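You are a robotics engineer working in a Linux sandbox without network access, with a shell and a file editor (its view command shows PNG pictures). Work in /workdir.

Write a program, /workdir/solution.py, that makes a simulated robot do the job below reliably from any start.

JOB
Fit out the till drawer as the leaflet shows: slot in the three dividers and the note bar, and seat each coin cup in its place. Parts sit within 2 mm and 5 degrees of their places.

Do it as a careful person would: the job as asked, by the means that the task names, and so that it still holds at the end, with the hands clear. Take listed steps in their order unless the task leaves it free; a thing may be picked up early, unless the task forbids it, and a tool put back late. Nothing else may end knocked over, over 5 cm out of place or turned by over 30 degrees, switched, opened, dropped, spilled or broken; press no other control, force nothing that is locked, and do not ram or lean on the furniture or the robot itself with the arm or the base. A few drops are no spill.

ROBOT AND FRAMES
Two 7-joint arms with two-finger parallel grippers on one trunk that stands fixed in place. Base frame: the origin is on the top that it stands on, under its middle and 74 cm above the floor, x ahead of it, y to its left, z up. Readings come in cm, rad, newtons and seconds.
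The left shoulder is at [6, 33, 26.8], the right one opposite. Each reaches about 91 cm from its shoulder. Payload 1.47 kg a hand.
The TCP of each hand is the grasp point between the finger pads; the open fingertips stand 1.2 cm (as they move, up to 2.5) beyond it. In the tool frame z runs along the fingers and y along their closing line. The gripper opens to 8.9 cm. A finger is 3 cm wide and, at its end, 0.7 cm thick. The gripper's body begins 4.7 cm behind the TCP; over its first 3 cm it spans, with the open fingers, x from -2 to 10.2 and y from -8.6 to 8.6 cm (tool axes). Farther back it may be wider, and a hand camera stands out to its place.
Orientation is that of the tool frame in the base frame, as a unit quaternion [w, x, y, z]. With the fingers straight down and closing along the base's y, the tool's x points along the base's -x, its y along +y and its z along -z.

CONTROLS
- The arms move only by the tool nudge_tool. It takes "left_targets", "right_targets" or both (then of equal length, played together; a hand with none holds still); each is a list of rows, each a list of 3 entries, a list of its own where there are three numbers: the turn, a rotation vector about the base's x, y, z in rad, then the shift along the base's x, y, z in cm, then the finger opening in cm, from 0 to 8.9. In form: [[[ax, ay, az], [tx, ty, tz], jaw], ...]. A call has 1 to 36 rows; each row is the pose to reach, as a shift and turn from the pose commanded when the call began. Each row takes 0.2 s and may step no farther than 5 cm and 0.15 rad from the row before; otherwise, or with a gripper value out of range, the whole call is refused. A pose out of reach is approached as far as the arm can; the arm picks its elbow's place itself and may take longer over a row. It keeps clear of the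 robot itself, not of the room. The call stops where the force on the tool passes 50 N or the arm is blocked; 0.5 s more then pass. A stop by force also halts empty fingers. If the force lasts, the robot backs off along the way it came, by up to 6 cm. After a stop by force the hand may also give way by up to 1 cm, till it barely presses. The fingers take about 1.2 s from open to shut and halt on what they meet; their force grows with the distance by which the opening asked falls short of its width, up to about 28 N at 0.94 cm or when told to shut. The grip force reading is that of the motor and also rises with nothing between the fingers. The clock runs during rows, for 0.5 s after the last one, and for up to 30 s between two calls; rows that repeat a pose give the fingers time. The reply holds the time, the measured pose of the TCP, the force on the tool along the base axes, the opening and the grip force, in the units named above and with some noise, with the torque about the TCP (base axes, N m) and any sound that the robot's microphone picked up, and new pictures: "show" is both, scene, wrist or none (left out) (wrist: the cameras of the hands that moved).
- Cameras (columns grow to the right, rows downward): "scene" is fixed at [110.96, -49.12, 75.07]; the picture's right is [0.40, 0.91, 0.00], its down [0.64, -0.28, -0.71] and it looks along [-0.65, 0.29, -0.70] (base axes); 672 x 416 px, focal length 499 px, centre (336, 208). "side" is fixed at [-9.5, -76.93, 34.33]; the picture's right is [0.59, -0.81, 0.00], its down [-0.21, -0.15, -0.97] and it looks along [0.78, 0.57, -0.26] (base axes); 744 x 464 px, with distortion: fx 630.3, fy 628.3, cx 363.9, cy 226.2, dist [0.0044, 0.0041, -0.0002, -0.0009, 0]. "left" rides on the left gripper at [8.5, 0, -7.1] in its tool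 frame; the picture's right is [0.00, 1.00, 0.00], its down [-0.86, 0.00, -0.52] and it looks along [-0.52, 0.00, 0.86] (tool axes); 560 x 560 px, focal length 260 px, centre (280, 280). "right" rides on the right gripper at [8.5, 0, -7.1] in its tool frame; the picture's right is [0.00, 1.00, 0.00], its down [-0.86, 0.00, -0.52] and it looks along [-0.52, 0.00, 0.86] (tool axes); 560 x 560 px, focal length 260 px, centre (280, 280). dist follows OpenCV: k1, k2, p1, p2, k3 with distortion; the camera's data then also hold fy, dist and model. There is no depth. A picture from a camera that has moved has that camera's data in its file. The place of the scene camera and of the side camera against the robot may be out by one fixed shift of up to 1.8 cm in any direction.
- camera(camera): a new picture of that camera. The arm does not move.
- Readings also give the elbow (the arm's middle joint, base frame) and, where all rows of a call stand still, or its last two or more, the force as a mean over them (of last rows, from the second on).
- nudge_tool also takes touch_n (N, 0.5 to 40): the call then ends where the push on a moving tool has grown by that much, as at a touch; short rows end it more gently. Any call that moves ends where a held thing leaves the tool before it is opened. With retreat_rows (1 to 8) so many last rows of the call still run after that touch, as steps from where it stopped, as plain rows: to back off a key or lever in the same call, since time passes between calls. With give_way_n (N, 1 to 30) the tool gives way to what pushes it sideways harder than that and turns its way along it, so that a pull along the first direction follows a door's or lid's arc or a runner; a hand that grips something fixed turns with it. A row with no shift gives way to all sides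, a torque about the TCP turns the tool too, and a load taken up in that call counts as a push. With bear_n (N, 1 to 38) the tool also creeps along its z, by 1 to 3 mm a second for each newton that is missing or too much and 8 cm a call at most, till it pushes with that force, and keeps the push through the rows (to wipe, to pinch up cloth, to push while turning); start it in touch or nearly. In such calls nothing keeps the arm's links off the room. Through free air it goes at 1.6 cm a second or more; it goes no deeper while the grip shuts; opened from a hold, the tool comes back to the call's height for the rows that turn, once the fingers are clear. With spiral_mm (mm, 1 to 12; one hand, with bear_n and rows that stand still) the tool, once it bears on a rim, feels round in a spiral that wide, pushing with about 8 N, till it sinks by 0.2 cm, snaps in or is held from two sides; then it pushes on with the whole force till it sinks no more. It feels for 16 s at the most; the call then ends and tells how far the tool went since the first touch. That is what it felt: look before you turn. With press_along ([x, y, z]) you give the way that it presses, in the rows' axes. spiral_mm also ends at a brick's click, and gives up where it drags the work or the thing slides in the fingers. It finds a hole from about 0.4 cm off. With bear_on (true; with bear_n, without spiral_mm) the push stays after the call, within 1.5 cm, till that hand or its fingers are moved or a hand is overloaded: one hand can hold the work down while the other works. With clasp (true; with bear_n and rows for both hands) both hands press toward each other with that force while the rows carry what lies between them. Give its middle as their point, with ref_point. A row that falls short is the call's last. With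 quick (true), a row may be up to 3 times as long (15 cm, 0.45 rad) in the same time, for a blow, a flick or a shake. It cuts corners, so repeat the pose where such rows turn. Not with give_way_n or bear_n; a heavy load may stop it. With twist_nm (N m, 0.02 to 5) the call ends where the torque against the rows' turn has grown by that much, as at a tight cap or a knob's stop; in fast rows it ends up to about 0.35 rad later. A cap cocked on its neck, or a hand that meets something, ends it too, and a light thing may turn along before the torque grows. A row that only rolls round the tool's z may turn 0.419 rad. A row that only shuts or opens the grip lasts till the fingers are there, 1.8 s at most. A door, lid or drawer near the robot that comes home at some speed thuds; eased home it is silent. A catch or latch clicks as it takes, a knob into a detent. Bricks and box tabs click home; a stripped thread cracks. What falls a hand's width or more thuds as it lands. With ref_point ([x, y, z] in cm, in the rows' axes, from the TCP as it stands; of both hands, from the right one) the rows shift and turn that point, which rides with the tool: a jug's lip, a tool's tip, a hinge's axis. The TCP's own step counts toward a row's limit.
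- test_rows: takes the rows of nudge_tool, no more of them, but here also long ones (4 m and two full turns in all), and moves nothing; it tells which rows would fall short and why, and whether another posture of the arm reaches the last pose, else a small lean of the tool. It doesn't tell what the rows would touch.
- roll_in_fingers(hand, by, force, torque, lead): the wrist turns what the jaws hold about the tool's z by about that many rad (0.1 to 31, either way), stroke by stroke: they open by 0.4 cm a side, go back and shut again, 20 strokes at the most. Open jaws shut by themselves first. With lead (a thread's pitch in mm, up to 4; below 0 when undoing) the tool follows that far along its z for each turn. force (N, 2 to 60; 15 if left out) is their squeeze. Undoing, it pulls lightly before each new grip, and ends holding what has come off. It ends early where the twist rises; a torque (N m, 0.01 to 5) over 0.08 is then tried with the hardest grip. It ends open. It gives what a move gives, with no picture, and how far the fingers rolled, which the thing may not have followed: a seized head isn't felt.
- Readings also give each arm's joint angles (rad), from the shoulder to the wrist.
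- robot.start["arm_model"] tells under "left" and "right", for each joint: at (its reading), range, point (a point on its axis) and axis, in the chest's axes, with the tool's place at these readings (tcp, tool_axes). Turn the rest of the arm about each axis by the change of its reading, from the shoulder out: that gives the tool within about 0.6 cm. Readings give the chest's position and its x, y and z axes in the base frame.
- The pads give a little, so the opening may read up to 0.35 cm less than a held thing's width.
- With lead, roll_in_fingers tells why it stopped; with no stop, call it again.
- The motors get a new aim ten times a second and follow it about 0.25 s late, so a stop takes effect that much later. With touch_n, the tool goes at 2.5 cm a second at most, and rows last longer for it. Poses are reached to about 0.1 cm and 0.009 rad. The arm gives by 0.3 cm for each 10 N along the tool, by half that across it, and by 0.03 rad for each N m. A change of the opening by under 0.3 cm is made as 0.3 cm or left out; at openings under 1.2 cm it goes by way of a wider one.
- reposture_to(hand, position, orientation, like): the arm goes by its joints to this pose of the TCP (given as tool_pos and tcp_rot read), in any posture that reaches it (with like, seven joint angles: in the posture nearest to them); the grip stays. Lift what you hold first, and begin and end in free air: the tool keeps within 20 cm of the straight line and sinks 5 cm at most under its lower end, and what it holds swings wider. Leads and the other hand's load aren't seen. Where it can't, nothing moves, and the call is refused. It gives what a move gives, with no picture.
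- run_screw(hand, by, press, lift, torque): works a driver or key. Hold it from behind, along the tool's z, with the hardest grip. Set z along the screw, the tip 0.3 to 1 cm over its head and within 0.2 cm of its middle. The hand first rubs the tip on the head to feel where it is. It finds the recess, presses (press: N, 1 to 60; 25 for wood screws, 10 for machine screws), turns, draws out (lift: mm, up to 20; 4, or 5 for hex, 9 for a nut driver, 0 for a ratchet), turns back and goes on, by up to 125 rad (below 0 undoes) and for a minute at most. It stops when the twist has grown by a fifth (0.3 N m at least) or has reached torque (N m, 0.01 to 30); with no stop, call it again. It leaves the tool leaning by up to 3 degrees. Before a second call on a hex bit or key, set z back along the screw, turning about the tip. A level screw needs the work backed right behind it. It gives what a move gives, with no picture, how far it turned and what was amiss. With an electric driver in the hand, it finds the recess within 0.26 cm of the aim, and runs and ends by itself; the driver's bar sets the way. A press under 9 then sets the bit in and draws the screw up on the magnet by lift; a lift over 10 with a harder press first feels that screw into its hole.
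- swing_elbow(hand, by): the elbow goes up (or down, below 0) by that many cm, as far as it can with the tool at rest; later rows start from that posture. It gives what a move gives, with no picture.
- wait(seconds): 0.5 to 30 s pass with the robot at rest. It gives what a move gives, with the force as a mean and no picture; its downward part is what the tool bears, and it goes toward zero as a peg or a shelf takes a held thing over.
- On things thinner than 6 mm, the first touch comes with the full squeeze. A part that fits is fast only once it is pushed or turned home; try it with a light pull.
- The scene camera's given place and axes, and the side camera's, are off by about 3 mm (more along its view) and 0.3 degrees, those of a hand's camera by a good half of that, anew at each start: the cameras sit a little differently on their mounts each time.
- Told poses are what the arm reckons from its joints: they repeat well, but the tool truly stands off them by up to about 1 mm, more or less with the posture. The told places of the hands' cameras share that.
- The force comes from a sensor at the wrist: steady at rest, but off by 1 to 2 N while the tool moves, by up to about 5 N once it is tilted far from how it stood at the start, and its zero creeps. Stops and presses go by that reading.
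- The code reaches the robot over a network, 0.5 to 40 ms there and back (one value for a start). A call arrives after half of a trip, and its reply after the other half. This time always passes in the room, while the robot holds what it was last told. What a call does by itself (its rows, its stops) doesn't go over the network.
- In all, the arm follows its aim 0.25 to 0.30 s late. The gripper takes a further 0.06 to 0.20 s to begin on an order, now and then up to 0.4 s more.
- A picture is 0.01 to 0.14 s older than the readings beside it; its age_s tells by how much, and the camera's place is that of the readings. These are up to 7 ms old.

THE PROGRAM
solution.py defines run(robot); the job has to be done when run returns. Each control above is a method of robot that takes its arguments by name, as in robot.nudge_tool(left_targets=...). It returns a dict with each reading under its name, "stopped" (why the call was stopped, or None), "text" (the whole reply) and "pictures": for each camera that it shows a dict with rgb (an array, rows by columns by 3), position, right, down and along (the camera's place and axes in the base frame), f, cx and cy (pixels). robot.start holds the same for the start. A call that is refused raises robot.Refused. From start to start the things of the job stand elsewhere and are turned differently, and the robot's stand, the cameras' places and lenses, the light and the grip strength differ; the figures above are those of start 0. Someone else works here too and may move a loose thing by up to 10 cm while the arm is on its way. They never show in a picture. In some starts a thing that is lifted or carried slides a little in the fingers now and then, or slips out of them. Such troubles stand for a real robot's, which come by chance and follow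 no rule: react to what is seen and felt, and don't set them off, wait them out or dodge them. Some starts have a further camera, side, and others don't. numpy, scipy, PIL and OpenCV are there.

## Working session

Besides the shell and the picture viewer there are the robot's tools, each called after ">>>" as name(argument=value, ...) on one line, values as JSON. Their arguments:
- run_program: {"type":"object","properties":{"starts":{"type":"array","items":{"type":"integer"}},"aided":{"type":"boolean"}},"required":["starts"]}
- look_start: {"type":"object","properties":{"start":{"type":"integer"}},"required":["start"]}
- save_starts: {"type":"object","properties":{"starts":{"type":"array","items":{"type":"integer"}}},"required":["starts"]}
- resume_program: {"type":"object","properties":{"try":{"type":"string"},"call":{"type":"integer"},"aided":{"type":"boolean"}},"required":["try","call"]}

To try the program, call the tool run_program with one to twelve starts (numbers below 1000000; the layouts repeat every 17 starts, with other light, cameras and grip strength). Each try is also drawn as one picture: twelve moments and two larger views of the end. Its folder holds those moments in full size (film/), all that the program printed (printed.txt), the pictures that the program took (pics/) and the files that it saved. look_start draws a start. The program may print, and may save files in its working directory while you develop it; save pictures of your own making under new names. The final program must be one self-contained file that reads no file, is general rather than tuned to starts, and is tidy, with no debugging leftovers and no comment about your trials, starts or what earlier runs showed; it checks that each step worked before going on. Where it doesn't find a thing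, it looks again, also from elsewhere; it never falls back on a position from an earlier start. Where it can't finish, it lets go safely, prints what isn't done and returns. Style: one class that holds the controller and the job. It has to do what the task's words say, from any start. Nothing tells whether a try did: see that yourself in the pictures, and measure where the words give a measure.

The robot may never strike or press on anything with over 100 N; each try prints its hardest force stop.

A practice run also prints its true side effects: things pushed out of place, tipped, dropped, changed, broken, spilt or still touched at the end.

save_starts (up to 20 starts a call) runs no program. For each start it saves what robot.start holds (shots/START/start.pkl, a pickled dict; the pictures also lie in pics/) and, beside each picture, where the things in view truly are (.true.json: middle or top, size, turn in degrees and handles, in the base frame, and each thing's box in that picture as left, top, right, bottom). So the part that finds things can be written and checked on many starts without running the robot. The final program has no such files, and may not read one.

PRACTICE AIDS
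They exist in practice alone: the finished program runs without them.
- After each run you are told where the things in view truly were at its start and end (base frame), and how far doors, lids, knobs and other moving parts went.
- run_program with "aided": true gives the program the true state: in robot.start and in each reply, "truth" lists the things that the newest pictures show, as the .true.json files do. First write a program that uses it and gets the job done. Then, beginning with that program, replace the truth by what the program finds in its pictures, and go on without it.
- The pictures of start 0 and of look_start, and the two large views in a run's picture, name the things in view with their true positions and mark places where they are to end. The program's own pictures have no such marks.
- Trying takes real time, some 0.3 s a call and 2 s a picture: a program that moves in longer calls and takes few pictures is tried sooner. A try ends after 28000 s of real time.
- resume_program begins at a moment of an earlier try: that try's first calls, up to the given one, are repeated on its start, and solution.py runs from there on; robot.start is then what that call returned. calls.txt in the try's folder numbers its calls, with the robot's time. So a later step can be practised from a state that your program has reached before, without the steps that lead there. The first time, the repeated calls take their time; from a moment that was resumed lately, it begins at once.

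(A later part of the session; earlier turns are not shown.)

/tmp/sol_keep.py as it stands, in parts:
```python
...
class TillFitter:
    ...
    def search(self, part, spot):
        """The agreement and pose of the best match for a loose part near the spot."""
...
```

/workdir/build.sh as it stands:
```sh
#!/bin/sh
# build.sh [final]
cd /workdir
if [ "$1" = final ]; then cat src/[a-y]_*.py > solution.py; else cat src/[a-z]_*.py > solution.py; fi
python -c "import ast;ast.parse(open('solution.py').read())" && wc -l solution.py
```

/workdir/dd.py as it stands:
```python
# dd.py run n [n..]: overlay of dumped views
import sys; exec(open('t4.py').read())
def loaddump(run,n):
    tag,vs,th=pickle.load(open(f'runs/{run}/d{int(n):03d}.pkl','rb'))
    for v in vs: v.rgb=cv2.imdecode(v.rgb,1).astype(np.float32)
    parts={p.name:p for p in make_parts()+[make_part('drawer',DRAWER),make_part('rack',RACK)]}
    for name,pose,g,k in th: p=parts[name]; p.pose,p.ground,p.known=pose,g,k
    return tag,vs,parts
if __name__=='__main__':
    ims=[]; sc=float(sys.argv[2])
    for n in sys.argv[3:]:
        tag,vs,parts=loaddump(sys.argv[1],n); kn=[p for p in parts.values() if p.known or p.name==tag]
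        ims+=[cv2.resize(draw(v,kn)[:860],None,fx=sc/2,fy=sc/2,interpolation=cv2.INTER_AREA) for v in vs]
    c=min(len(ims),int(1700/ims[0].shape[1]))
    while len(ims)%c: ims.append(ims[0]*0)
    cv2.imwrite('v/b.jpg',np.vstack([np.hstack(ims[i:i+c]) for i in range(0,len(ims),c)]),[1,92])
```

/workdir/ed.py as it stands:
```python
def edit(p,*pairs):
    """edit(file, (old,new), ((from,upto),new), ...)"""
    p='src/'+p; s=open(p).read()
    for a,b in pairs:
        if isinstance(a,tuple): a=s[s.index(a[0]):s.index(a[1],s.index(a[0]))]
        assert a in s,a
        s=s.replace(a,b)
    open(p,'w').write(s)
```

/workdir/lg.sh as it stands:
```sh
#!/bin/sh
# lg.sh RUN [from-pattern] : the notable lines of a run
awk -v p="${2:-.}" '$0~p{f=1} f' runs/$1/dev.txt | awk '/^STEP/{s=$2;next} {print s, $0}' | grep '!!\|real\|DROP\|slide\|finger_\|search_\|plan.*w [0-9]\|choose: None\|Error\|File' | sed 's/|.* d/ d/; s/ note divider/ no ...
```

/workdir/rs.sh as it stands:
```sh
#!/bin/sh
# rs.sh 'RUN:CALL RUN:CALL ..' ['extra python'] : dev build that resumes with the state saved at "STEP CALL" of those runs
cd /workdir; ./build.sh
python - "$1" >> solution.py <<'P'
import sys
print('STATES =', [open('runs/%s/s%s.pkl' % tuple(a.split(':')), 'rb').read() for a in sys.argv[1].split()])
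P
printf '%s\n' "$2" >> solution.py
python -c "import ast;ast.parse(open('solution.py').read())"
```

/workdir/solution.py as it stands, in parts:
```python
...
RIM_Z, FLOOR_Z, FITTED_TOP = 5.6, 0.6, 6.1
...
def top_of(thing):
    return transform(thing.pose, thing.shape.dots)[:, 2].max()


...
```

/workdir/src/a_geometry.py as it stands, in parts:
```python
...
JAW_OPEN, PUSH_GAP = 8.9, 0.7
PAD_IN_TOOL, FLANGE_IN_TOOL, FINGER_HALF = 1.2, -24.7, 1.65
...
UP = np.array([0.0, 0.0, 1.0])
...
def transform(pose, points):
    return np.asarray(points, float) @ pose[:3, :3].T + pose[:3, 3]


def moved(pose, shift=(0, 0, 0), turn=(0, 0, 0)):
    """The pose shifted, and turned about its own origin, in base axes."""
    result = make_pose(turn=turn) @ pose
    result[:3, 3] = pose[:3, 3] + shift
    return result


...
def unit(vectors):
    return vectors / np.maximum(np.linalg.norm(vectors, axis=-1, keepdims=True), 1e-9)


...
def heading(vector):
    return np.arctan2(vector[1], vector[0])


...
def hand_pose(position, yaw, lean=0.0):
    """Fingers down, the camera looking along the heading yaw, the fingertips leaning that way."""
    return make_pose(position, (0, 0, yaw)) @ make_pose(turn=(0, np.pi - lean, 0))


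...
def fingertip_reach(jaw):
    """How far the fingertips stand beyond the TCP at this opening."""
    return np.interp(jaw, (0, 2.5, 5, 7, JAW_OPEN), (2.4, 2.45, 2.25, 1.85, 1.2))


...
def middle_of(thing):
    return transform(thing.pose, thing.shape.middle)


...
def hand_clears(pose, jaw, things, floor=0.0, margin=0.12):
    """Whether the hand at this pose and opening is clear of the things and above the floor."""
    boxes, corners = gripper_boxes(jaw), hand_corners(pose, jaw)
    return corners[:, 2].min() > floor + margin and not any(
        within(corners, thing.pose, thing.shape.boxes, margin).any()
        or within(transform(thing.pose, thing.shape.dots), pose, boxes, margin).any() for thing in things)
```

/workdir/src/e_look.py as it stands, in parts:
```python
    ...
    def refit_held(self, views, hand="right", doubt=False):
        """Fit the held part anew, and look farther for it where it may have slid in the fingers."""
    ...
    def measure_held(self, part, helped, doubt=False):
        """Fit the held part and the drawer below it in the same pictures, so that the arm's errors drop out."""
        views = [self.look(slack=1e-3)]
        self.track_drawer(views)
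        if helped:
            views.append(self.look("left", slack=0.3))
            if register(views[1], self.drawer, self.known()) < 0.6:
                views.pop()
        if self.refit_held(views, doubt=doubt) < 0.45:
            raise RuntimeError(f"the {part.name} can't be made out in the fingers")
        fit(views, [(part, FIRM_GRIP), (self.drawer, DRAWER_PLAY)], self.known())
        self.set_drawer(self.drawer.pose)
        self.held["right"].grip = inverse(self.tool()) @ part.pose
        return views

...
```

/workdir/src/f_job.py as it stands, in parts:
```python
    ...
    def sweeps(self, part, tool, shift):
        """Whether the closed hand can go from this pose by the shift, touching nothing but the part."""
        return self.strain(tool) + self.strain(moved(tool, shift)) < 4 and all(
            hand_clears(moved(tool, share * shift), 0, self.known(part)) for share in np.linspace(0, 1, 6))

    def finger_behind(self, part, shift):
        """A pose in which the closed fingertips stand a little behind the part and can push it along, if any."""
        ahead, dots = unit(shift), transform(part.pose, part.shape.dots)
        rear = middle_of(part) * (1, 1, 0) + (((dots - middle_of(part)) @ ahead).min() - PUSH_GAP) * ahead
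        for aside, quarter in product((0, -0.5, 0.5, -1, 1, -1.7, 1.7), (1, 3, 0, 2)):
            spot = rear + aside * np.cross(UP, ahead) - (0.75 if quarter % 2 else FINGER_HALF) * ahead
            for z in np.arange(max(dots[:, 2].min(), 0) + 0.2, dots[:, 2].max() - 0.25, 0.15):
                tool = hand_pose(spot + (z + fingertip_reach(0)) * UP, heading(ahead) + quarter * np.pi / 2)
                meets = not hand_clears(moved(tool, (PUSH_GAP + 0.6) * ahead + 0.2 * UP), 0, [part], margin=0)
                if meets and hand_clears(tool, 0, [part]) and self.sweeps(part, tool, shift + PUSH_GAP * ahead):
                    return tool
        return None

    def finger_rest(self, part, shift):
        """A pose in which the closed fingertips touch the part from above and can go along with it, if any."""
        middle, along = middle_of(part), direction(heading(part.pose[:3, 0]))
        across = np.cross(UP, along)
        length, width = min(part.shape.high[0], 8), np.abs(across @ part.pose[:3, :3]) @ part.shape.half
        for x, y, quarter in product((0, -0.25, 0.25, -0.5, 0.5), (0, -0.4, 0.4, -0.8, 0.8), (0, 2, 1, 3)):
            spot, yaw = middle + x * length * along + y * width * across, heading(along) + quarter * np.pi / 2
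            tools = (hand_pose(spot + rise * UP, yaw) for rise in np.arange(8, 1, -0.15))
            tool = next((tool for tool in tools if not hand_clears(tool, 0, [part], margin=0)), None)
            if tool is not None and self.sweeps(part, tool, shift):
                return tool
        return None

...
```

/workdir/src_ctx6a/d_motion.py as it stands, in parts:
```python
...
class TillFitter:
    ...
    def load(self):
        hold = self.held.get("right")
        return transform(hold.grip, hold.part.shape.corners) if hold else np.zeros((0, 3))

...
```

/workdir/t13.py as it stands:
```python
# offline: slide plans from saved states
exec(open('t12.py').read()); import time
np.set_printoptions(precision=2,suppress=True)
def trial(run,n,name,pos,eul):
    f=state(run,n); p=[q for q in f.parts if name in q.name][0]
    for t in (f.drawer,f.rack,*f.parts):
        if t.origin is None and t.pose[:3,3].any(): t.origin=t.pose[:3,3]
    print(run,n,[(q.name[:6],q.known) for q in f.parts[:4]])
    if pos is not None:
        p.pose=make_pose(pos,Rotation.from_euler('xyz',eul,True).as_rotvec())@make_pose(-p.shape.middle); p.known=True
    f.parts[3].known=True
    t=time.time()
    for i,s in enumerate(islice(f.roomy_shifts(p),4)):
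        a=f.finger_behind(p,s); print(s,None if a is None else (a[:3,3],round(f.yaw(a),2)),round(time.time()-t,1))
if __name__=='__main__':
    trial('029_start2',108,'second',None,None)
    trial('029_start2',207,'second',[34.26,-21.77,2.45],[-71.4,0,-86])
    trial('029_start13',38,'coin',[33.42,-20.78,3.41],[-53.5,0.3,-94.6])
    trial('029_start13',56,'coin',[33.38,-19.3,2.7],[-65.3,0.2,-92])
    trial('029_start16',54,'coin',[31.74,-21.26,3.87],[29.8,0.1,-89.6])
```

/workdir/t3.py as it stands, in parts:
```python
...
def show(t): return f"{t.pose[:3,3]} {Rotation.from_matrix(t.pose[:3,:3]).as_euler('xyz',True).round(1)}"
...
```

```bash
cd /workdir && python - <<'E'
from ed import edit
edit('f_job.py',(("    def finger_behind(self, part, shift):","    def finger_rest(self"),'''    def finger_behind(self, part, shift):
        """The best pose in which the closed fingertips stand a little behind the part and can push it, if any."""
        ahead, dots = unit(shift), transform(part.pose, part.shape.dots)
        rear = middle_of(part) * (1, 1, 0) + (((dots - middle_of(part)) @ ahead).min() - PUSH_GAP) * ahead
        heights = np.arange(max(dots[:, 2].min(), 0) + 0.2, dots[:, 2].max() - 0.25, 0.15)
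        options = product(heights, (0, -0.5, 0.5, -1, 1, -1.7, 1.7), (1, 3, 0, 2))
        for z, aside, quarter in sorted(options, key=lambda option: option[0] + abs(option[1]) - 0.5 * (option[2] % 2)):
            spot = rear + aside * np.cross(UP, ahead) - (0.75 if quarter % 2 else FINGER_HALF) * ahead
            tool = hand_pose(spot + (z + fingertip_reach(0)) * UP, heading(ahead) + quarter * np.pi / 2)
            meets = not hand_clears(moved(tool, (PUSH_GAP + 0.6) * ahead + 0.2 * UP), 0, [part], margin=0)
            if meets and hand_clears(tool, 0, [part]) and self.sweeps(part, tool, shift + PUSH_GAP * ahead):
                return tool
        return None

'''))
E
python t13.py; ./rs.sh '029_start2:108 029_start13:38 029_start16:37'
```

```text
029_start2 108 [('coin d', True), ('first ', True), ('second', True), ('note b', True)]
[-0.28  4.99 -0.  ] (array([ 34.37, -36.78,   4.36]), np.float64(1.63)) 0.3
[ 0.28 -4.99  0.  ] (array([32.83, -9.22,  4.36]), np.float64(-1.51)) 0.5
[-0.39  6.99 -0.  ] (array([ 34.37, -36.78,   4.36]), np.float64(1.63)) 0.7
[ 0.39 -6.99  0.  ] (array([32.83, -9.22,  4.36]), np.float64(-1.51)) 0.9
029_start2 207 [('coin d', True), ('first ', True), ('second', False), ('note b', False)]
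[-0.35  4.99 -0.  ] (array([ 35.22, -35.54,   4.35]), np.float64(1.64)) 0.3
[-0.49  6.98 -0.  ] (array([ 35.22, -35.54,   4.35]), np.float64(1.64)) 1.1
[ 0.49 -6.98  0.  ] (array([33.3 , -8.  ,  4.35]), np.float64(-1.5)) 1.4
[-0.35  4.99 -0.  ] (array([ 35.22, -35.54,   4.35]), np.float64(1.64)) 2.0
029_start13 38 [('coin d', False), ('first ', True), ('second', True), ('note b', False)]
[0.2  2.49 0.  ] (array([ 32.29, -34.84,   4.37]), np.float64(1.49)) 0.4
[-0.56 -6.98  0.  ] (array([34.05, -6.68,  5.12]), np.float64(4.63)) 1.0
[0.4  4.98 0.  ] (array([ 31.79, -34.8 ,   4.37]), np.float64(1.49)) 1.3
[0.56 6.98 0.  ] (array([ 31.79, -34.8 ,   4.37]), np.float64(1.49)) 1.5
029_start13 56 [('coin d', False), ('first ', True), ('second', True), ('note b', False)]
[0.09 2.5  0.  ] (array([ 32.89, -33.4 ,   5.25]), np.float64(1.54)) 0.5
[-0.24 -7.    0.  ] (array([33.37, -5.19,  4.35]), np.float64(4.68)) 1.3
[0.09 2.5  0.  ] (array([ 32.89, -33.4 ,   5.25]), np.float64(1.54)) 1.5
[-0.09 -2.5   0.  ] (array([33.87, -5.2 ,  4.35]), np.float64(1.54)) 1.7
029_start16 54 [('coin d', False), ('first ', True), ('second', False), ('note b', True)]
[-0.03  5.   -0.  ] (array([ 31.83, -34.46,   4.5 ]), np.float64(3.15)) 0.2
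[-0.05  7.   -0.  ] (array([ 31.83, -34.46,   4.5 ]), np.float64(3.15)) 0.3
[ 0.05 -7.    0.  ] (array([31.65, -8.06,  4.65]), np.float64(0.01)) 0.4
[-0.02  2.5  -0.  ] (array([ 31.83, -34.46,   4.5 ]), np.float64(3.15)) 0.5
1830 solution.py
```

>>> resume_program(try="029_start2", call=108)

```text
start 2: the program ran to its end; ended at 482 s after 202 calls; force stops 0; side effects: none; picture: runs/030_start2/film.png
truly, at the start (base frame, cm): till drawer middle [55.0, -15.0, 2.8], turned -4.0 degrees; walnut coin divider middle [27.5, -23.3, 2.9], turned 94.0 degrees; birch note divider middle [23.2, -23.6, 2.9], turned 94.0 degrees; birch note divider middle [31.8, -23.0, 2.9], turned -86.0 degrees; walnut note bar middle [36.2, -22.7, 3.5], turned 94.0 degrees; red coin cup middle [81.6, -12.8, 3.6], turned 130.0 degrees; yellow coin cup middle [72.2, -35.4, 3.3], turned -18.0 degrees; blue coin cup middle [78.4, -22.6, 3.6], turned 2.0 degrees; till drawer leaflet middle [57.1, 13.7, 13.3], turned 3.0 degrees; divider parts board middle [29.7, -23.1, 1.3], turned 4.0 degrees
truly, at the end (base frame, cm): till drawer middle [55.0, -14.9, 2.8], turned -4.0 degrees; walnut coin divider middle [54.7, -19.1, 2.9], turned 176.0 degrees; birch note divider middle [58.9, -14.2, 2.9], turned 86.0 degrees; birch note divider middle [51.1, -13.6, 2.9], turned 86.0 degrees; walnut note bar middle [55.3, -9.9, 5.2], turned 176.0 degrees; red coin cup middle [46.7, -21.7, 3.0], turned -4.0 degrees; yellow coin cup middle [54.5, -22.2, 3.0], turned -4.0 degrees; blue coin cup middle [62.3, -22.7, 3.0], turned 176.0 degrees; till drawer leaflet middle [57.1, 13.7, 13.3], turned 3.0 degrees; coin cup board middle [78.4, -22.6, 0.6], turned 2.0 degrees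; divider parts board middle [29.6, -23.2, 1.3], turned 4.0 degrees
```

>>> resume_program(try="029_start13", call=38)

```text
start 13: the program ran to its end; ended at 478 s after 274 calls; force stops 0; side effects: none; picture: runs/031_start13/film.png
truly, at the start (base frame, cm): till drawer middle [53.6, -18.5, 2.8], turned -6.0 degrees; walnut coin divider middle [26.5, -22.0, 2.9], turned 88.0 degrees; birch note divider middle [22.2, -21.8, 2.9], turned 88.0 degrees; birch note divider middle [30.8, -22.1, 2.9], turned -92.0 degrees; walnut note bar middle [35.2, -22.3, 3.5], turned 88.0 degrees; red coin cup middle [83.4, -12.8, 3.6], turned -22.0 degrees; yellow coin cup middle [74.8, -33.5, 3.6], turned 8.0 degrees; blue coin cup middle [82.7, -22.9, 3.6], turned 99.0 degrees; till drawer leaflet middle [45.0, 12.8, 13.3], turned -3.0 degrees; divider parts board middle [28.7, -22.0, 1.3], turned -2.0 degrees
truly, at the end (base frame, cm): till drawer middle [53.6, -18.5, 2.8], turned -6.0 degrees; walnut coin divider middle [53.1, -22.7, 2.9], turned -6.0 degrees; birch note divider middle [57.6, -18.0, 2.9], turned 84.0 degrees; birch note divider middle [49.8, -17.1, 2.9], turned 84.0 degrees; walnut note bar middle [54.1, -13.5, 5.2], turned 174.0 degrees; red coin cup middle [45.0, -24.9, 3.0], turned -6.0 degrees; yellow coin cup middle [52.9, -25.8, 3.0], turned 174.0 degrees; blue coin cup middle [60.6, -26.6, 3.0], turned 174.0 degrees; till drawer leaflet middle [45.0, 12.8, 13.3], turned -3.0 degrees; coin cup board middle [77.8, -20.7, 0.6], turned -6.0 degrees; divider parts board middle [28.5, -22.0, 1.3], turned -2.0 degrees
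the red cup is not where it was
```

```bash
cd /workdir; ./lg.sh 030_start2 | head -12; echo; ./lg.sh 031_start13; grep -B3 -A3 "not where" runs/031_start13/dev.txt | cut -c1-200;  grep -B12 "!! measure_held" runs/029_start11/dev.txt | cut -c1-200
```

```text
108 [170] finger_behind: [-0.3  5.  -0. ] [ 34.4 -36.8   4.4]
108 [185] slide: second note F [-0.3, 0.1, -0.1]
121 [206] search_slat: second note (28, -21) 0.95 [ 33.07 -18.15   2.65] [-76.4  -0.5 -86. ] d1
121 [206] plan: second note tool [-10.5  -1.3   2.2] z [0. 1. 0.] w 4.5/6.1
144 [251] plan: second note tool [0.1 0.  4.2] z [-0.1  0.  -1. ] w 0.6/2.4
181 [295] plan: note bar tool [-0.   0.   2.2] z [ 0.  0. -1.] w 1.2/3.0
211 [335] search_cup: red cup (77, -22) 0.95 [ 81.54 -13.01   3.6 ] [-0.3  0.1 40.4]
211 [335] search_cup: yellow cup (77, -22) 0.90 [ 72.2  -35.52   3.36] [-13.8  -5.1  73.3]
211 [335] search_cup: blue cup (77, -22) 0.97 [ 78.39 -22.7    3.56] [ 0.3  0.4 92.1]
211 [335] plan: red cup tool [-0.7  0.   4.5] z [ 0.56  0.   -0.83] w 0.5/1.9
238 [376] plan: yellow cup tool [-0.   0.   3.9] z [ 0.  0. -1.] w 0.5/1.9
261 [403] plan: blue cup tool [0.  0.3 3. ] z [ 0.   -0.29 -0.96] w 5.4/7.2

38 [72] search_slat: note bar (28, -21) 0.80 [ 36.06 -22.32   3.62] [-11.4   0.2  85.6] d1
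38 [85] search_slat: note bar (36, -22) 0.94 [ 35.85 -22.39   3.51] [ 0.8 -0.3 85.5] d2
38 [98] search_slat: coin divider (40, -31) 0.59 [ 33.26 -20.77   3.26] [47.4 -1.1 85.1] d3
38 [98] search_slat: coin divider (28, -21) 0.47 [ 41.27 -15.24   2.33] [155.5  -2.6  84.6] d4
38 [116] search_slat: coin divider (40, -9) 0.90 [ 33.49 -20.82   3.36] [53.4 -0.  85.6] d5
38 [116] finger_behind: [0.4 5.  0. ] [ 32.5 -34.    5.1]
38 [135] slide: coin divider F [0.4, -0.7, 0.0]
73 [156] search_slat: note bar (28, -21) 0.89 [ 36.21 -22.36   3.5 ] [-0.9  0.1 87. ] d6
73 [156] search_slat: coin divider (28, -21) 0.90 [ 33.28 -16.     2.64] [-70.8  -0.1 -91.6] d7
73 [156] plan: coin divider tool [-8.5 -1.   2.5] z [-0.2   0.95 -0.24] w 4.5/6.1
96 [203] plan: coin divider tool [0.1 0.  4.2] z [-0.1  0.  -1. ] w 0.6/2.4
129 [240] plan: first note tool [0.5 0.  4.4] z [-0.38  0.   -0.92] w 0.6/2.4
158 [272] plan: second note tool [-0.   0.   4.2] z [ 0.  0. -1.] w 0.6/2.4
188 [305] plan: note bar tool [-0.   0.   2.2] z [ 0.  0. -1.] w 1.2/3.0
218 [346] search_cup: red cup (77, -22) 0.96 [ 83.33 -12.84   3.59] [-0.2 -0.6 67.7]
218 [346] search_cup: yellow cup (77, -22) 0.94 [ 74.79 -33.62   3.62] [-0.5  0.1 98.2]
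218 [346] search_cup: blue cup (77, -22) 0.98 [ 82.67 -22.93   3.56] [ 0.1 -1.   9.3]
218 [346] plan: yellow cup tool [-0.   0.   3.9] z [ 0.  0. -1.] w 0.5/1.9
244 [378] plan: blue cup tool [-0.6  0.   4.6] z [ 0.47  0.   -0.88] w 0.5/1.9
267 [406] plan: red cup tool [0.  0.8 2.8] z [ 0.   -0.63 -0.77] w 5.4/7.2
267 [413] !! confirm: the red cup is not where it was  d49
278 [431] search_cup: red cup (84, -10) 0.97 [ 78.31 -12.86   3.61] [ 0.1 -0.3 69.5]
278 [431] plan: red cup tool [-0.7  0.   4.5] z [ 0.56  0.   -0.83] w 0.5/1.9
304 real 553 cpu 62
[406] plan: red cup None
[406] plan: red cup tool [0.  0.8 2.8] z [ 0.   -0.63 -0.77] w 5.4/7.2
[413] travel: [ 78. -11.   9.] [ 1.   1.2 -1.   1.3  0.7  0.5  0.6] roll 0.7
[413] !! confirm: the red cup is not where it was | None w 7.25 [ 78.44 -10.89   9.33] [1.038, 1.218, -1.021, 1.337, 0.693, 0.52, 0.557] d49
[416] park_left: [33.97 11.95 36.01] [0.646, -0.422, 0.002, 2.07, -0.003, 1.497, -2.496]
[420] reposture: right [ 47.95 -25.03  28.02] [0.103, -0.176, 0.079, 2.08, 0.014, 1.229, 0.178]
STEP 276
[412] choose: [ 45.3 -24.8   0.6]
[417] travel: [ 45. -25.  13.] [-0.2 -0.1  0.4  2.4  0.1  0.8  1.7] roll 1.8
[417] measure_held: d50 off [-0.23  0.75 89.4 ] [  0.4 -13.2   6.5] ag 0.76 0.95 grip [-0.06 -0.04  3.91]
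[419] feel_to: short 0.06 F [-0.1, 0.3, 0.3] T [-0.04, 0.0, 0.01] w 0.48 
[419] measure_held: d51 off [-1.4   0.28 55.1 ] [ 2.9 30.6 -1.5] ag 0.85 0.96 grip [-0.21 -0.03  3.83]
[420] feel_to: short 0.06 F [-0.1, 0.3, 0.3] T [-0.05, -0.01, 0.0] w 0.48 
[420] measure_held: d52 off [ 0.21  0.04 54.48] [ 2.1 -6.3 -1.9] ag 0.75 0.92 grip [-0.17 -0.03  3.84]
[421] feel_to: short 0.05 F [-0.1, 0.4, 0.3] T [-0.06, 0.0, 0.0] w 0.48 
[421] line_up: aim err [-0.   0.1  0.4 -5.3 -1.9 -1.6]
[423] feel_to: short 0.07 F [-0.2, 0.4, 0.4] T [-0.06, -0.01, 0.0] w 0.48 
[423] measure_held: d53 off [ 0.46  0.11 40.27] [  2.5 -12.1  -1.7] ag 0.68 0.96 grip [-0.13 -0.02  3.84]
[426] feel_to: short 0.38 F [-0.5, 0.4, 1.5] T [-0.02, 0.04, 0.02] w 0.52 stopped in row 13 (rig
[426] !! measure_held: the red cup can't be made out in the fingers | stopped in row 13 (right hand): the force on the tool changed by as much as was asked; the commanded pose now lies on the row's li
```

```bash
cd /workdir && grep -A22 "!! measure_held" runs/029_start11/dev.txt | cut -c1-170 | grep -v "feel_to: short 0.0"; python dd.py 029_start11 1 54 >/dev/null; echo; echo "in-seat agreements:"; cat runs/029_start*/dev.txt runs/03[01]*/dev.txt | grep measure_held | grep -v '!!' | python -c "
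import sys,re
r=[]
for l in sys.stdin:
    m=re.search(r'off \[(.*?)\] \[.*ag (\S+)',l)
    z=float(m.group(1).split()[2])
    if z<5: r.append(float(m.group(2)))
print(sorted(r))"
```

```text
[426] !! measure_held: the red cup can't be made out in the fingers | stopped in row 13 (right hand): the force on the tool changed by as much as was asked; the commanded
[430] park_left: [33.9  12.04 36.05] [0.021, -0.497, 0.463, 2.072, 0.215, 1.522, -2.724]
STEP 293
[434] travel: [ 53. -19.  26.] [-0.1  0.1  0.4  1.9 -0.   1.2  0.3] roll 0.3
STEP 295
[434] choose: [ 45.3 -24.8   0.6]
[440] travel: [ 45. -25.  13.] [-0.2 -0.1  0.4  2.4  0.1  0.8  1.7] roll 1.8
[440] measure_held: d55 off [-2.34  0.08 78.7 ] [-0.7 23.7  5.9] ag 0.73 0.97 grip [-0.14 -0.04  4.87]
[443] measure_held: d56 off [-0.7   0.21 54.37] [-2.1  5.   2. ] ag 0.80 0.95 grip [-0.17 -0.03  4.85]
[444] line_up: aim err [0.3 0.3 0.4 4.2 1.8 1.7]
[445] measure_held: d57 off [-0.25 -0.28 40.63] [-1.3  3.7  1.2] ag 0.77 0.95 grip [-0.19 -0.02  4.87]
[449] feel_to: short 0.44 F [-0.7, 0.4, 1.3] T [-0.02, -0.02, 0.01] w 0.52 stopped in row 13 (rig
[449] measure_held: d58 off [-1.03  0.7   0.39] [-1.2  3.1  0. ] ag 0.71 0.95 grip [-0.25 -0.03  4.88]
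[450] set_jaw: right 1.7 -> 1.68 F [-0.3, 0.3, 0.8] [-0.6, 0.1, 0.1]
[451] seat_error: red cup 0.12 0.23 n1
STEP 308
[454] travel: [ 73. -21.  18.] [-0.   0.5  0.3  1.5 -0.2  0.8  1.9] roll 1.7
[459] travel: [ 73. -22.  18.] [-0.2  0.7  0.6  1.4 -0.4  1.   0.4] roll 0.2
[459] search_cup: blue cup (77, -22) 0.97 [ 76.39 -19.97   3.6 ] [ 0.3 -0.5 92.9]
[459] plan: blue cup None

in-seat agreements:
[0.36, 0.41, 0.42, 0.48, 0.59, 0.59, 0.65, 0.66, 0.67, 0.68, 0.68, 0.68, 0.68, 0.69, 0.71, 0.71, 0.73, 0.75, 0.75, 0.75, 0.76, 0.76, 0.77, 0.77, 0.78, 0.78, 0.78, 0.79, 0.8, 0.81, 0.81, 0.82, 0.82, 0.83, 0.84, 0.84, 0.85, 0.85, 0.85, 0.85, 0.86, 0.86, 0.86, 0.86, 0.86, 0.87, 0.87, 0.87, 0.88, 0.88, 0.89, 0.89, 0.89, 0.89, 0.9, 0.9, 0.9, 0.9, 0.9, 0.9, 0.9, 0.91, 0.91, 0.91, 0.91, 0.91, 0.92, 0.92, 0.93, 0.93, 0.93, 0.94, 0.96, 0.96]
```

View /workdir/v/b.jpg

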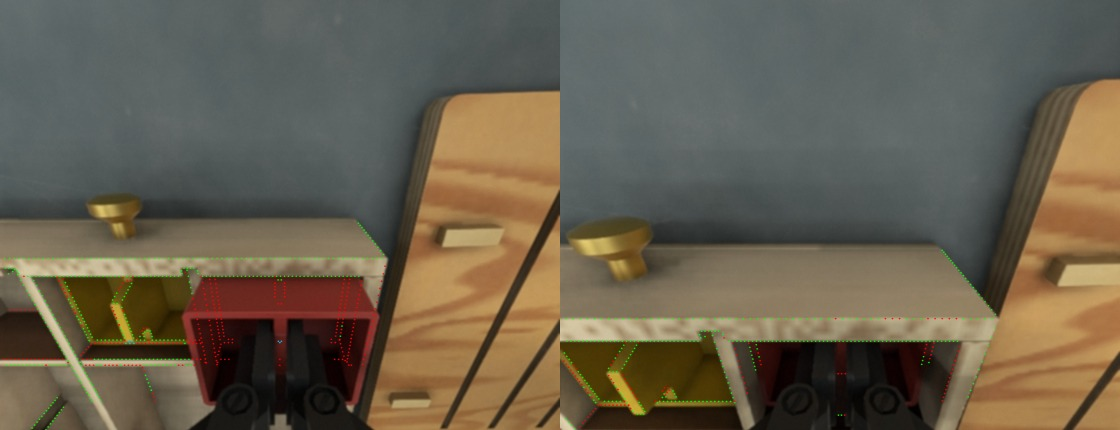

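```bash
cd /workdir && python - <<'E'
from ed import edit
edit('e_look.py',('''        """Fit the held part and the drawer below it in the same pictures, so that the arm's errors drop out."""
''','''        """Fit the held part and the drawer below it in the same pictures, so that the arm's errors drop out.

        Once the part is down between the walls, little of it may show.
        """
'''),
("        if self.refit_held(views, doubt=doubt) < 0.45:\n","        if self.refit_held(views, doubt=doubt) < (0.45 if top_of(part) > FITTED_TOP else 0.15):\n"))
E
rm -rf src_ctx6a; cp -r src src_ctx6a; ./build.sh && echo 'CHANCE=[.45,.45,.45,.35,.15,.15,.15];SEED=23;EARLY=0.8' >> solution.py
```

```text
1833 solution.py
```

>>> run_program(starts=[0,1,6,7,10,12,14,15,25])

```text
start 0: the program ran to its end; ended at 733 s after 438 calls; force stops 0; side effects: none; picture: runs/032_start0/film.png
truly, at the start (base frame, cm): till drawer middle [54.9, -18.0, 2.8], turned -1.0 degrees; walnut coin divider middle [27.0, -21.8, 2.9], turned 96.0 degrees; birch note divider middle [22.7, -22.2, 2.9], turned 96.0 degrees; birch note divider middle [31.3, -21.3, 2.9], turned -84.0 degrees; walnut note bar middle [35.7, -20.8, 3.5], turned 96.0 degrees; red coin cup middle [82.4, -12.1, 3.6], turned -40.0 degrees; yellow coin cup middle [75.1, -31.6, 3.6], turned 71.0 degrees; blue coin cup middle [77.8, -21.0, 3.6], turned 1.0 degrees; till drawer leaflet middle [55.3, 13.0, 13.3], turned -3.0 degrees; divider parts board middle [29.2, -21.5, 1.3], turned 6.0 degrees
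truly, at the end (base frame, cm): till drawer middle [54.9, -18.0, 2.8], turned -1.0 degrees; walnut coin divider middle [54.8, -22.2, 2.9], turned 179.0 degrees; birch note divider middle [58.8, -17.1, 2.9], turned 89.0 degrees; birch note divider middle [51.0, -17.0, 2.9], turned 89.0 degrees; walnut note bar middle [55.0, -13.0, 5.2], turned 179.0 degrees; red coin cup middle [47.0, -25.2, 3.0], turned 179.0 degrees; yellow coin cup middle [54.8, -25.3, 3.0], turned 179.0 degrees; blue coin cup middle [62.6, -25.4, 3.0], turned -1.0 degrees; coin cup board middle [77.8, -21.0, 0.6], turned 1.0 degrees; till drawer leaflet middle [55.3, 13.0, 13.3], turned -3.0 degrees; divider parts board middle [29.2, -21.5, 1.3], turned 6.0 degrees
the coin divider slipped out of the fingers
the second note divider slipped out of the fingers
the note bar slipped out of the fingers

start 1: the program ran to its end; ended at 535 s after 321 calls; force stops 0; side effects: none; picture: runs/032_start1/film.png
truly, at the start (base frame, cm): till drawer middle [54.5, -15.0, 2.8], turned 0.0 degrees; walnut coin divider middle [27.0, -23.1, 2.9], turned 98.0 degrees; birch note divider middle [22.8, -23.7, 2.9], turned 98.0 degrees; birch note divider middle [31.3, -22.5, 2.9], turned -82.0 degrees; walnut note bar middle [35.7, -21.9, 3.5], turned 98.0 degrees; red coin cup middle [79.1, -9.2, 3.6], turned -167.0 degrees; yellow coin cup middle [77.1, -37.3, 3.1], turned 9.0 degrees; blue coin cup middle [73.3, -22.5, 3.6], turned -21.0 degrees; till drawer leaflet middle [59.0, 14.1, 13.3], turned -10.0 degrees; divider parts board middle [29.2, -22.8, 1.3], turned 8.0 degrees
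truly, at the end (base frame, cm): till drawer middle [54.5, -15.0, 2.8], turned 0.0 degrees; walnut coin divider middle [54.5, -19.1, 2.9], turned 180.0 degrees; birch note divider middle [58.4, -13.9, 2.9], turned 90.0 degrees; birch note divider middle [50.6, -13.9, 2.9], turned 90.0 degrees; walnut note bar middle [54.5, -9.9, 5.2], turned 180.0 degrees; red coin cup middle [46.7, -22.3, 3.0], turned 0.0 degrees; yellow coin cup middle [54.5, -22.3, 3.0], turned 0.0 degrees; blue coin cup middle [62.3, -22.3, 3.0], turned 0.0 degrees; coin cup board middle [76.6, -22.1, 0.6], turned 6.0 degrees; divider parts board middle [29.4, -22.8, 1.3], turned 8.0 degrees; till drawer leaflet middle [59.0, 14.1, 13.3], turned -10.0 degrees; counter door blank middle [36.5, -5.8, -20.1], turned 0.0 degrees; cabinet bottom panel middle [72.5, -5.8, -20.1], turned 0.0 degrees
the coin divider slipped out of the fingers
the yellow cup slipped out of the fingers

start 6: the program ran to its end; ended at 353 s after 258 calls; force stops 0; side effects: none; picture: runs/032_start6/film.png
truly, at the start (base frame, cm): till drawer middle [55.9, -16.1, 2.8], turned 6.0 degrees; walnut coin divider middle [27.4, -23.4, 2.9], turned 87.0 degrees; birch note divider middle [23.1, -23.2, 2.9], turned 87.0 degrees; birch note divider middle [31.7, -23.7, 2.9], turned -93.0 degrees; walnut note bar middle [36.0, -23.9, 3.5], turned 87.0 degrees; red coin cup middle [82.9, -10.5, 3.6], turned 72.0 degrees; yellow coin cup middle [76.7, -35.2, 3.6], turned 174.0 degrees; blue coin cup middle [76.8, -19.9, 3.6], turned 88.0 degrees; till drawer leaflet middle [61.4, 13.2, 13.3], turned -1.0 degrees; divider parts board middle [29.6, -23.6, 1.3], turned -3.0 degrees
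truly, at the end (base frame, cm): till drawer middle [56.0, -16.1, 2.8], turned 6.0 degrees; walnut coin divider middle [56.4, -20.3, 2.9], turned -174.0 degrees; birch note divider middle [59.8, -14.7, 2.9], turned 96.0 degrees; birch note divider middle [52.0, -15.6, 2.9], turned 96.0 degrees; walnut note bar middle [55.4, -11.1, 5.2], turned -174.0 degrees; red coin cup middle [49.1, -24.3, 3.0], turned 6.0 degrees; yellow coin cup middle [56.8, -23.3, 3.0], turned 6.0 degrees; blue coin cup middle [64.6, -22.5, 3.0], turned 6.0 degrees; coin cup board middle [77.8, -22.6, 0.6], turned -1.0 degrees; till drawer leaflet middle [61.4, 13.2, 13.3], turned -1.0 degrees; divider parts board middle [29.0, -23.5, 1.3], turned -4.0 degrees
the first note divider slipped out of the fingers
the second note divider slipped out of the fingers

start 7: the program ran to its end; ended at 426 s after 288 calls; force stops 0; side effects: none; picture: runs/032_start7/film.png
truly, at the start (base frame, cm): till drawer middle [54.9, -17.9, 2.8], turned -1.0 degrees; walnut coin divider middle [25.8, -21.8, 2.9], turned 107.0 degrees; birch note divider middle [21.7, -23.0, 2.9], turned 107.0 degrees; birch note divider middle [29.9, -20.5, 2.9], turned -73.0 degrees; walnut note bar middle [34.1, -19.2, 3.5], turned 107.0 degrees; red coin cup middle [73.7, -11.4, 3.6], turned 4.0 degrees; yellow coin cup middle [75.3, -31.8, 3.6], turned -143.0 degrees; blue coin cup middle [74.8, -20.2, 3.6], turned -77.0 degrees; till drawer leaflet middle [52.8, 16.2, 13.3], turned 6.0 degrees; divider parts board middle [27.9, -21.1, 1.3], turned 17.0 degrees
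truly, at the end (base frame, cm): till drawer middle [55.1, -17.9, 2.8], turned -1.0 degrees; walnut coin divider middle [55.0, -22.1, 2.9], turned -1.0 degrees; birch note divider middle [51.2, -16.8, 2.9], turned 89.0 degrees; birch note divider middle [59.0, -17.0, 2.9], turned 89.0 degrees; walnut note bar middle [55.2, -12.9, 5.2], turned 179.0 degrees; red coin cup middle [47.2, -25.0, 3.0], turned -1.0 degrees; yellow coin cup middle [55.0, -25.2, 3.0], turned -1.0 degrees; blue coin cup middle [62.8, -25.4, 3.0], turned -1.0 degrees; coin cup board middle [77.7, -22.1, 0.6], turned 5.0 degrees; divider parts board middle [27.9, -21.1, 1.3], turned 17.0 degrees; till drawer leaflet middle [52.8, 16.2, 13.3], turned 6.0 degrees
the first note divider slipped out of the fingers
the second note divider slipped out of the fingers

start 10: the program ran to its end; ended at 565 s after 357 calls; force stops 0; side effects: none; picture: runs/032_start10/film.png
truly, at the start (base frame, cm): till drawer middle [55.9, -15.5, 2.8], turned -3.0 degrees; walnut coin divider middle [27.2, -21.0, 2.9], turned 82.0 degrees; birch note divider middle [23.0, -20.4, 2.9], turned 82.0 degrees; birch note divider middle [31.5, -21.6, 2.9], turned -98.0 degrees; walnut note bar middle [35.8, -22.3, 3.5], turned 82.0 degrees; red coin cup middle [83.7, -11.9, 3.1], turned 96.0 degrees; yellow coin cup middle [71.3, -35.9, 3.2], turned -161.0 degrees; blue coin cup middle [80.3, -22.1, 3.6], turned -137.0 degrees; coin cup board middle [77.2, -22.1, 0.6], turned 5.0 degrees; till drawer leaflet middle [43.5, 17.4, 13.3], turned 7.0 degrees; divider parts board middle [29.4, -21.3, 1.3], turned -8.0 degrees
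truly, at the end (base frame, cm): till drawer middle [56.0, -15.6, 2.8], turned -3.0 degrees; walnut coin divider middle [55.8, -19.7, 2.9], turned -3.0 degrees; birch note divider middle [52.2, -14.4, 2.9], turned 87.0 degrees; birch note divider middle [60.0, -14.8, 2.9], turned 87.0 degrees; walnut note bar middle [56.2, -10.5, 5.2], turned -3.0 degrees; red coin cup middle [47.9, -22.5, 3.0], turned 177.0 degrees; yellow coin cup middle [55.7, -22.8, 3.0], turned -3.0 degrees; blue coin cup middle [63.4, -23.2, 3.0], turned -3.0 degrees; coin cup board middle [77.2, -22.1, 0.6], turned 6.0 degrees; till drawer leaflet middle [43.5, 17.4, 13.3], turned 7.0 degrees; divider parts board middle [29.4, -21.3, 1.3], turned -8.0 degrees
the second note divider slipped out of the fingers
the blue cup slipped out of the fingers

start 12: the program ran to its end; ended at 643 s after 396 calls; force stops 0; side effects: none; picture: runs/032_start12/film.png
truly, at the start (base frame, cm): till drawer middle [54.8, -14.5, 2.8], turned -177.0 degrees; walnut coin divider middle [26.3, -22.5, 2.9], turned 85.0 degrees; birch note divider middle [22.0, -22.2, 2.9], turned 85.0 degrees; birch note divider middle [30.6, -22.9, 2.9], turned -95.0 degrees; walnut note bar middle [35.0, -23.2, 3.5], turned 85.0 degrees; red coin cup middle [82.8, -14.5, 3.6], turned -164.0 degrees; yellow coin cup middle [75.5, -35.8, 3.6], turned 128.0 degrees; blue coin cup middle [74.3, -24.8, 3.6], turned -66.0 degrees; coin cup board middle [77.6, -22.7, 0.6], turned 0.0 degrees; till drawer leaflet middle [51.5, 13.8, 13.3], turned -7.0 degrees; divider parts board middle [28.5, -22.7, 1.3], turned -5.0 degrees
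truly, at the end (base frame, cm): till drawer middle [54.8, -14.5, 2.8], turned -177.0 degrees; walnut coin divider middle [54.6, -10.3, 2.9], turned 3.0 degrees; birch note divider middle [51.0, -15.7, 2.9], turned -87.0 degrees; birch note divider middle [58.8, -15.3, 2.9], turned -87.0 degrees; walnut note bar middle [55.1, -19.5, 5.2], turned -177.0 degrees; red coin cup middle [62.2, -6.7, 3.0], turned -177.0 degrees; yellow coin cup middle [54.4, -7.2, 3.0], turned 3.0 degrees; blue coin cup middle [46.6, -7.6, 3.0], turned 3.0 degrees; till drawer leaflet middle [51.5, 13.8, 13.3], turned -7.0 degrees; coin cup board middle [77.6, -22.7, 0.6], turned 0.0 degrees; divider parts board middle [28.4, -22.7, 1.3], turned -4.0 degrees
the coin divider slipped out of the fingers
the fingers missed the coin divider
the first note divider slipped out of the fingers
the note bar slipped out of the fingers
the blue cup slipped out of the fingers

start 14: the program ran to its end; ended at 628 s after 435 calls; force stops 0; side effects: none; picture: runs/032_start14/film.png
truly, at the start (base frame, cm): till drawer middle [54.5, -15.0, 2.8], turned 0.0 degrees; walnut coin divider middle [27.3, -22.6, 2.9], turned 96.0 degrees; birch note divider middle [23.0, -23.0, 2.9], turned 96.0 degrees; birch note divider middle [31.5, -22.1, 2.9], turned -84.0 degrees; walnut note bar middle [35.9, -21.7, 3.5], turned 96.0 degrees; red coin cup middle [80.9, -10.6, 3.6], turned 106.0 degrees; yellow coin cup middle [70.4, -36.8, 3.3], turned 40.0 degrees; blue coin cup middle [82.1, -20.7, 3.6], turned -159.0 degrees; till drawer leaflet middle [58.9, 16.4, 13.3], turned -9.0 degrees; divider parts board middle [29.4, -22.3, 1.3], turned 6.0 degrees
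truly, at the end (base frame, cm): till drawer middle [54.6, -15.0, 2.8], turned 0.0 degrees; walnut coin divider middle [54.6, -19.2, 2.9], turned 0.0 degrees; birch note divider middle [58.5, -14.0, 2.9], turned 90.0 degrees; birch note divider middle [50.7, -14.0, 2.9], turned 90.0 degrees; walnut note bar middle [54.5, -10.0, 5.2], turned -180.0 degrees; red coin cup middle [46.8, -22.3, 3.0], turned 0.0 degrees; yellow coin cup middle [54.7, -22.3, 3.0], turned 0.0 degrees; blue coin cup middle [62.4, -22.3, 3.0], turned -180.0 degrees; coin cup board middle [77.4, -23.2, 0.6], turned -4.0 degrees; divider parts board middle [29.1, -22.4, 1.3], turned 6.0 degrees; till drawer leaflet middle [58.9, 16.4, 13.3], turned -9.0 degrees
the coin divider slipped out of the fingers
the note bar slipped out of the fingers
the red cup slipped out of the fingers
the red cup slipped out of the fingers
the yellow cup slipped out of the fingers
the blue cup slipped out of the fingers

start 15: the program ran to its end; ended at 631 s after 395 calls; force stops 0; side effects: none; picture: runs/032_start15/film.png
truly, at the start (base frame, cm): till drawer middle [53.1, -18.9, 2.8], turned -91.0 degrees; walnut coin divider middle [25.8, -24.7, 2.9], turned 92.0 degrees; birch note divider middle [21.5, -24.8, 2.9], turned 92.0 degrees; birch note divider middle [30.1, -24.5, 2.9], turned -88.0 degrees; walnut note bar middle [34.5, -24.3, 3.5], turned 92.0 degrees; red coin cup middle [82.7, -8.2, 3.2], turned -25.0 degrees; yellow coin cup middle [76.9, -34.1, 3.6], turned 119.0 degrees; blue coin cup middle [73.8, -23.5, 3.6], turned 81.0 degrees; till drawer leaflet middle [53.4, 14.6, 13.3], turned -13.0 degrees; coin cup board middle [77.4, -22.8, 0.6], turned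 3.0 degrees; divider parts board middle [28.0, -24.6, 1.3], turned 2.0 degrees
truly, at the end (base frame, cm): till drawer middle [53.2, -18.8, 2.8], turned -91.0 degrees; walnut coin divider middle [49.0, -18.7, 2.9], turned 89.0 degrees; birch note divider middle [54.2, -22.7, 2.9], turned -1.0 degrees; birch note divider middle [54.3, -14.9, 2.9], turned -1.0 degrees; walnut note bar middle [58.2, -18.8, 5.2], turned 89.0 degrees; red coin cup middle [46.1, -10.8, 3.0], turned -91.0 degrees; yellow coin cup middle [46.0, -18.6, 3.0], turned 89.0 degrees; blue coin cup middle [45.9, -26.5, 3.0], turned 89.0 degrees; coin cup board middle [77.4, -22.8, 0.6], turned 2.0 degrees; divider parts board middle [27.9, -24.6, 1.3], turned 2.0 degrees; till drawer leaflet middle [53.4, 14.6, 13.3], turned -13.0 degrees; counter door blank middle [36.5, -5.8, -20.1], turned 0.0 degrees
the note bar slipped out of the fingers
the yellow cup slipped out of the fingers
the red cup slipped out of the fingers

start 25: the program ran to its end; ended at 427 s after 298 calls; force stops 0; side effects: none; picture: runs/032_start25/film.png
truly, at the start (base frame, cm): till drawer middle [50.5, -16.9, 2.8], turned 1.0 degrees; walnut coin divider middle [21.3, -22.8, 2.9], turned 89.0 degrees; birch note divider middle [17.0, -22.8, 2.9], turned 89.0 degrees; birch note divider middle [25.6, -22.9, 2.9], turned -91.0 degrees; walnut note bar middle [30.0, -22.9, 3.5], turned 89.0 degrees; red coin cup middle [73.7, -15.3, 3.6], turned -8.0 degrees; yellow coin cup middle [67.1, -36.1, 3.6], turned 0.0 degrees; blue coin cup middle [72.6, -27.4, 3.6], turned -177.0 degrees; coin cup board middle [72.4, -24.2, 0.6], turned -8.0 degrees; till drawer leaflet middle [38.6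, 16.3, 13.3], turned -3.0 degrees; divider parts board middle [23.5, -22.8, 1.3], turned -1.0 degrees
truly, at the end (base frame, cm): till drawer middle [50.5, -16.9, 2.8], turned 1.0 degrees; walnut coin divider middle [50.6, -21.1, 2.9], turned -179.0 degrees; birch note divider middle [54.4, -15.8, 2.9], turned 91.0 degrees; birch note divider middle [46.6, -16.0, 2.9], turned 91.0 degrees; walnut note bar middle [50.4, -11.9, 5.2], turned -179.0 degrees; red coin cup middle [42.9, -24.4, 3.0], turned 1.0 degrees; yellow coin cup middle [50.6, -24.2, 3.0], turned -179.0 degrees; blue coin cup middle [58.5, -24.0, 3.0], turned -179.0 degrees; till drawer leaflet middle [38.6, 16.3, 13.3], turned -3.0 degrees; coin cup board middle [72.4, -24.2, 0.6], turned -8.0 degrees; divider parts board middle [23.5, -22.9, 1.3], turned -1.0 degrees
the second note divider slipped out of the fingers
the yellow cup slipped out of the fingers
```

```bash
cd /workdir; ls shots | tr '\n' ' '; ls shots/3 shots/3/pics 2>/dev/null; ls runs/032_start0 | grep -v 'pkl' ; python - <<'E'
import pickle,json,glob,cv2,numpy as np,os
ims=[]
for s in sorted(map(int,os.listdir('/workdir/shots'))):
    st=pickle.load(open(f'/workdir/shots/{s}/start.pkl','rb'))
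    fs=glob.glob(f'/workdir/shots/{s}/**/*scene*.true.json',recursive=True)
    t=json.load(open(fs[0]))
    t=t if isinstance(t,list) else t.get('things',t)
    b=[x for x in t if 'leaflet' in x['name']][0]
    box=[v for k,v in b.items() if 'box' in k][0]
    im=np.asarray(st['pictures']['scene']['rgb'])[:,:,::-1]
    l,tp,r,bt=[int(v) for v in box]
    c=cv2.resize(np.ascontiguousarray(im[max(tp,0):bt,max(l,0):r]),(300,300),interpolation=cv2.INTER_CUBIC)
    cv2.putText(c,str(s),(4,20),0,0.7,(0,0,255),2); ims.append(c)
while len(ims)%6: ims.append(ims[0]*0)
cv2.imwrite('/workdir/v/leaf.jpg',np.vstack([np.hstack(ims[i:i+6]) for i in range(0,len(ims),6)]),[1,90])
E
```

```text
0 1 10 11 12 13 14 15 16 17 18 19 2 3 4 5 6 7 9 shots/3:
pics
start.pkl

shots/3/pics:
000_left.json
000_left.png
000_left.true.json
000_right.json
000_right.png
000_right.true.json
000_scene.json
000_scene.png
000_scene.true.json
000_side.json
000_side.png
000_side.true.json
calls.txt
dev.txt
film
film.png
pics
printed.txt
solution.py
```

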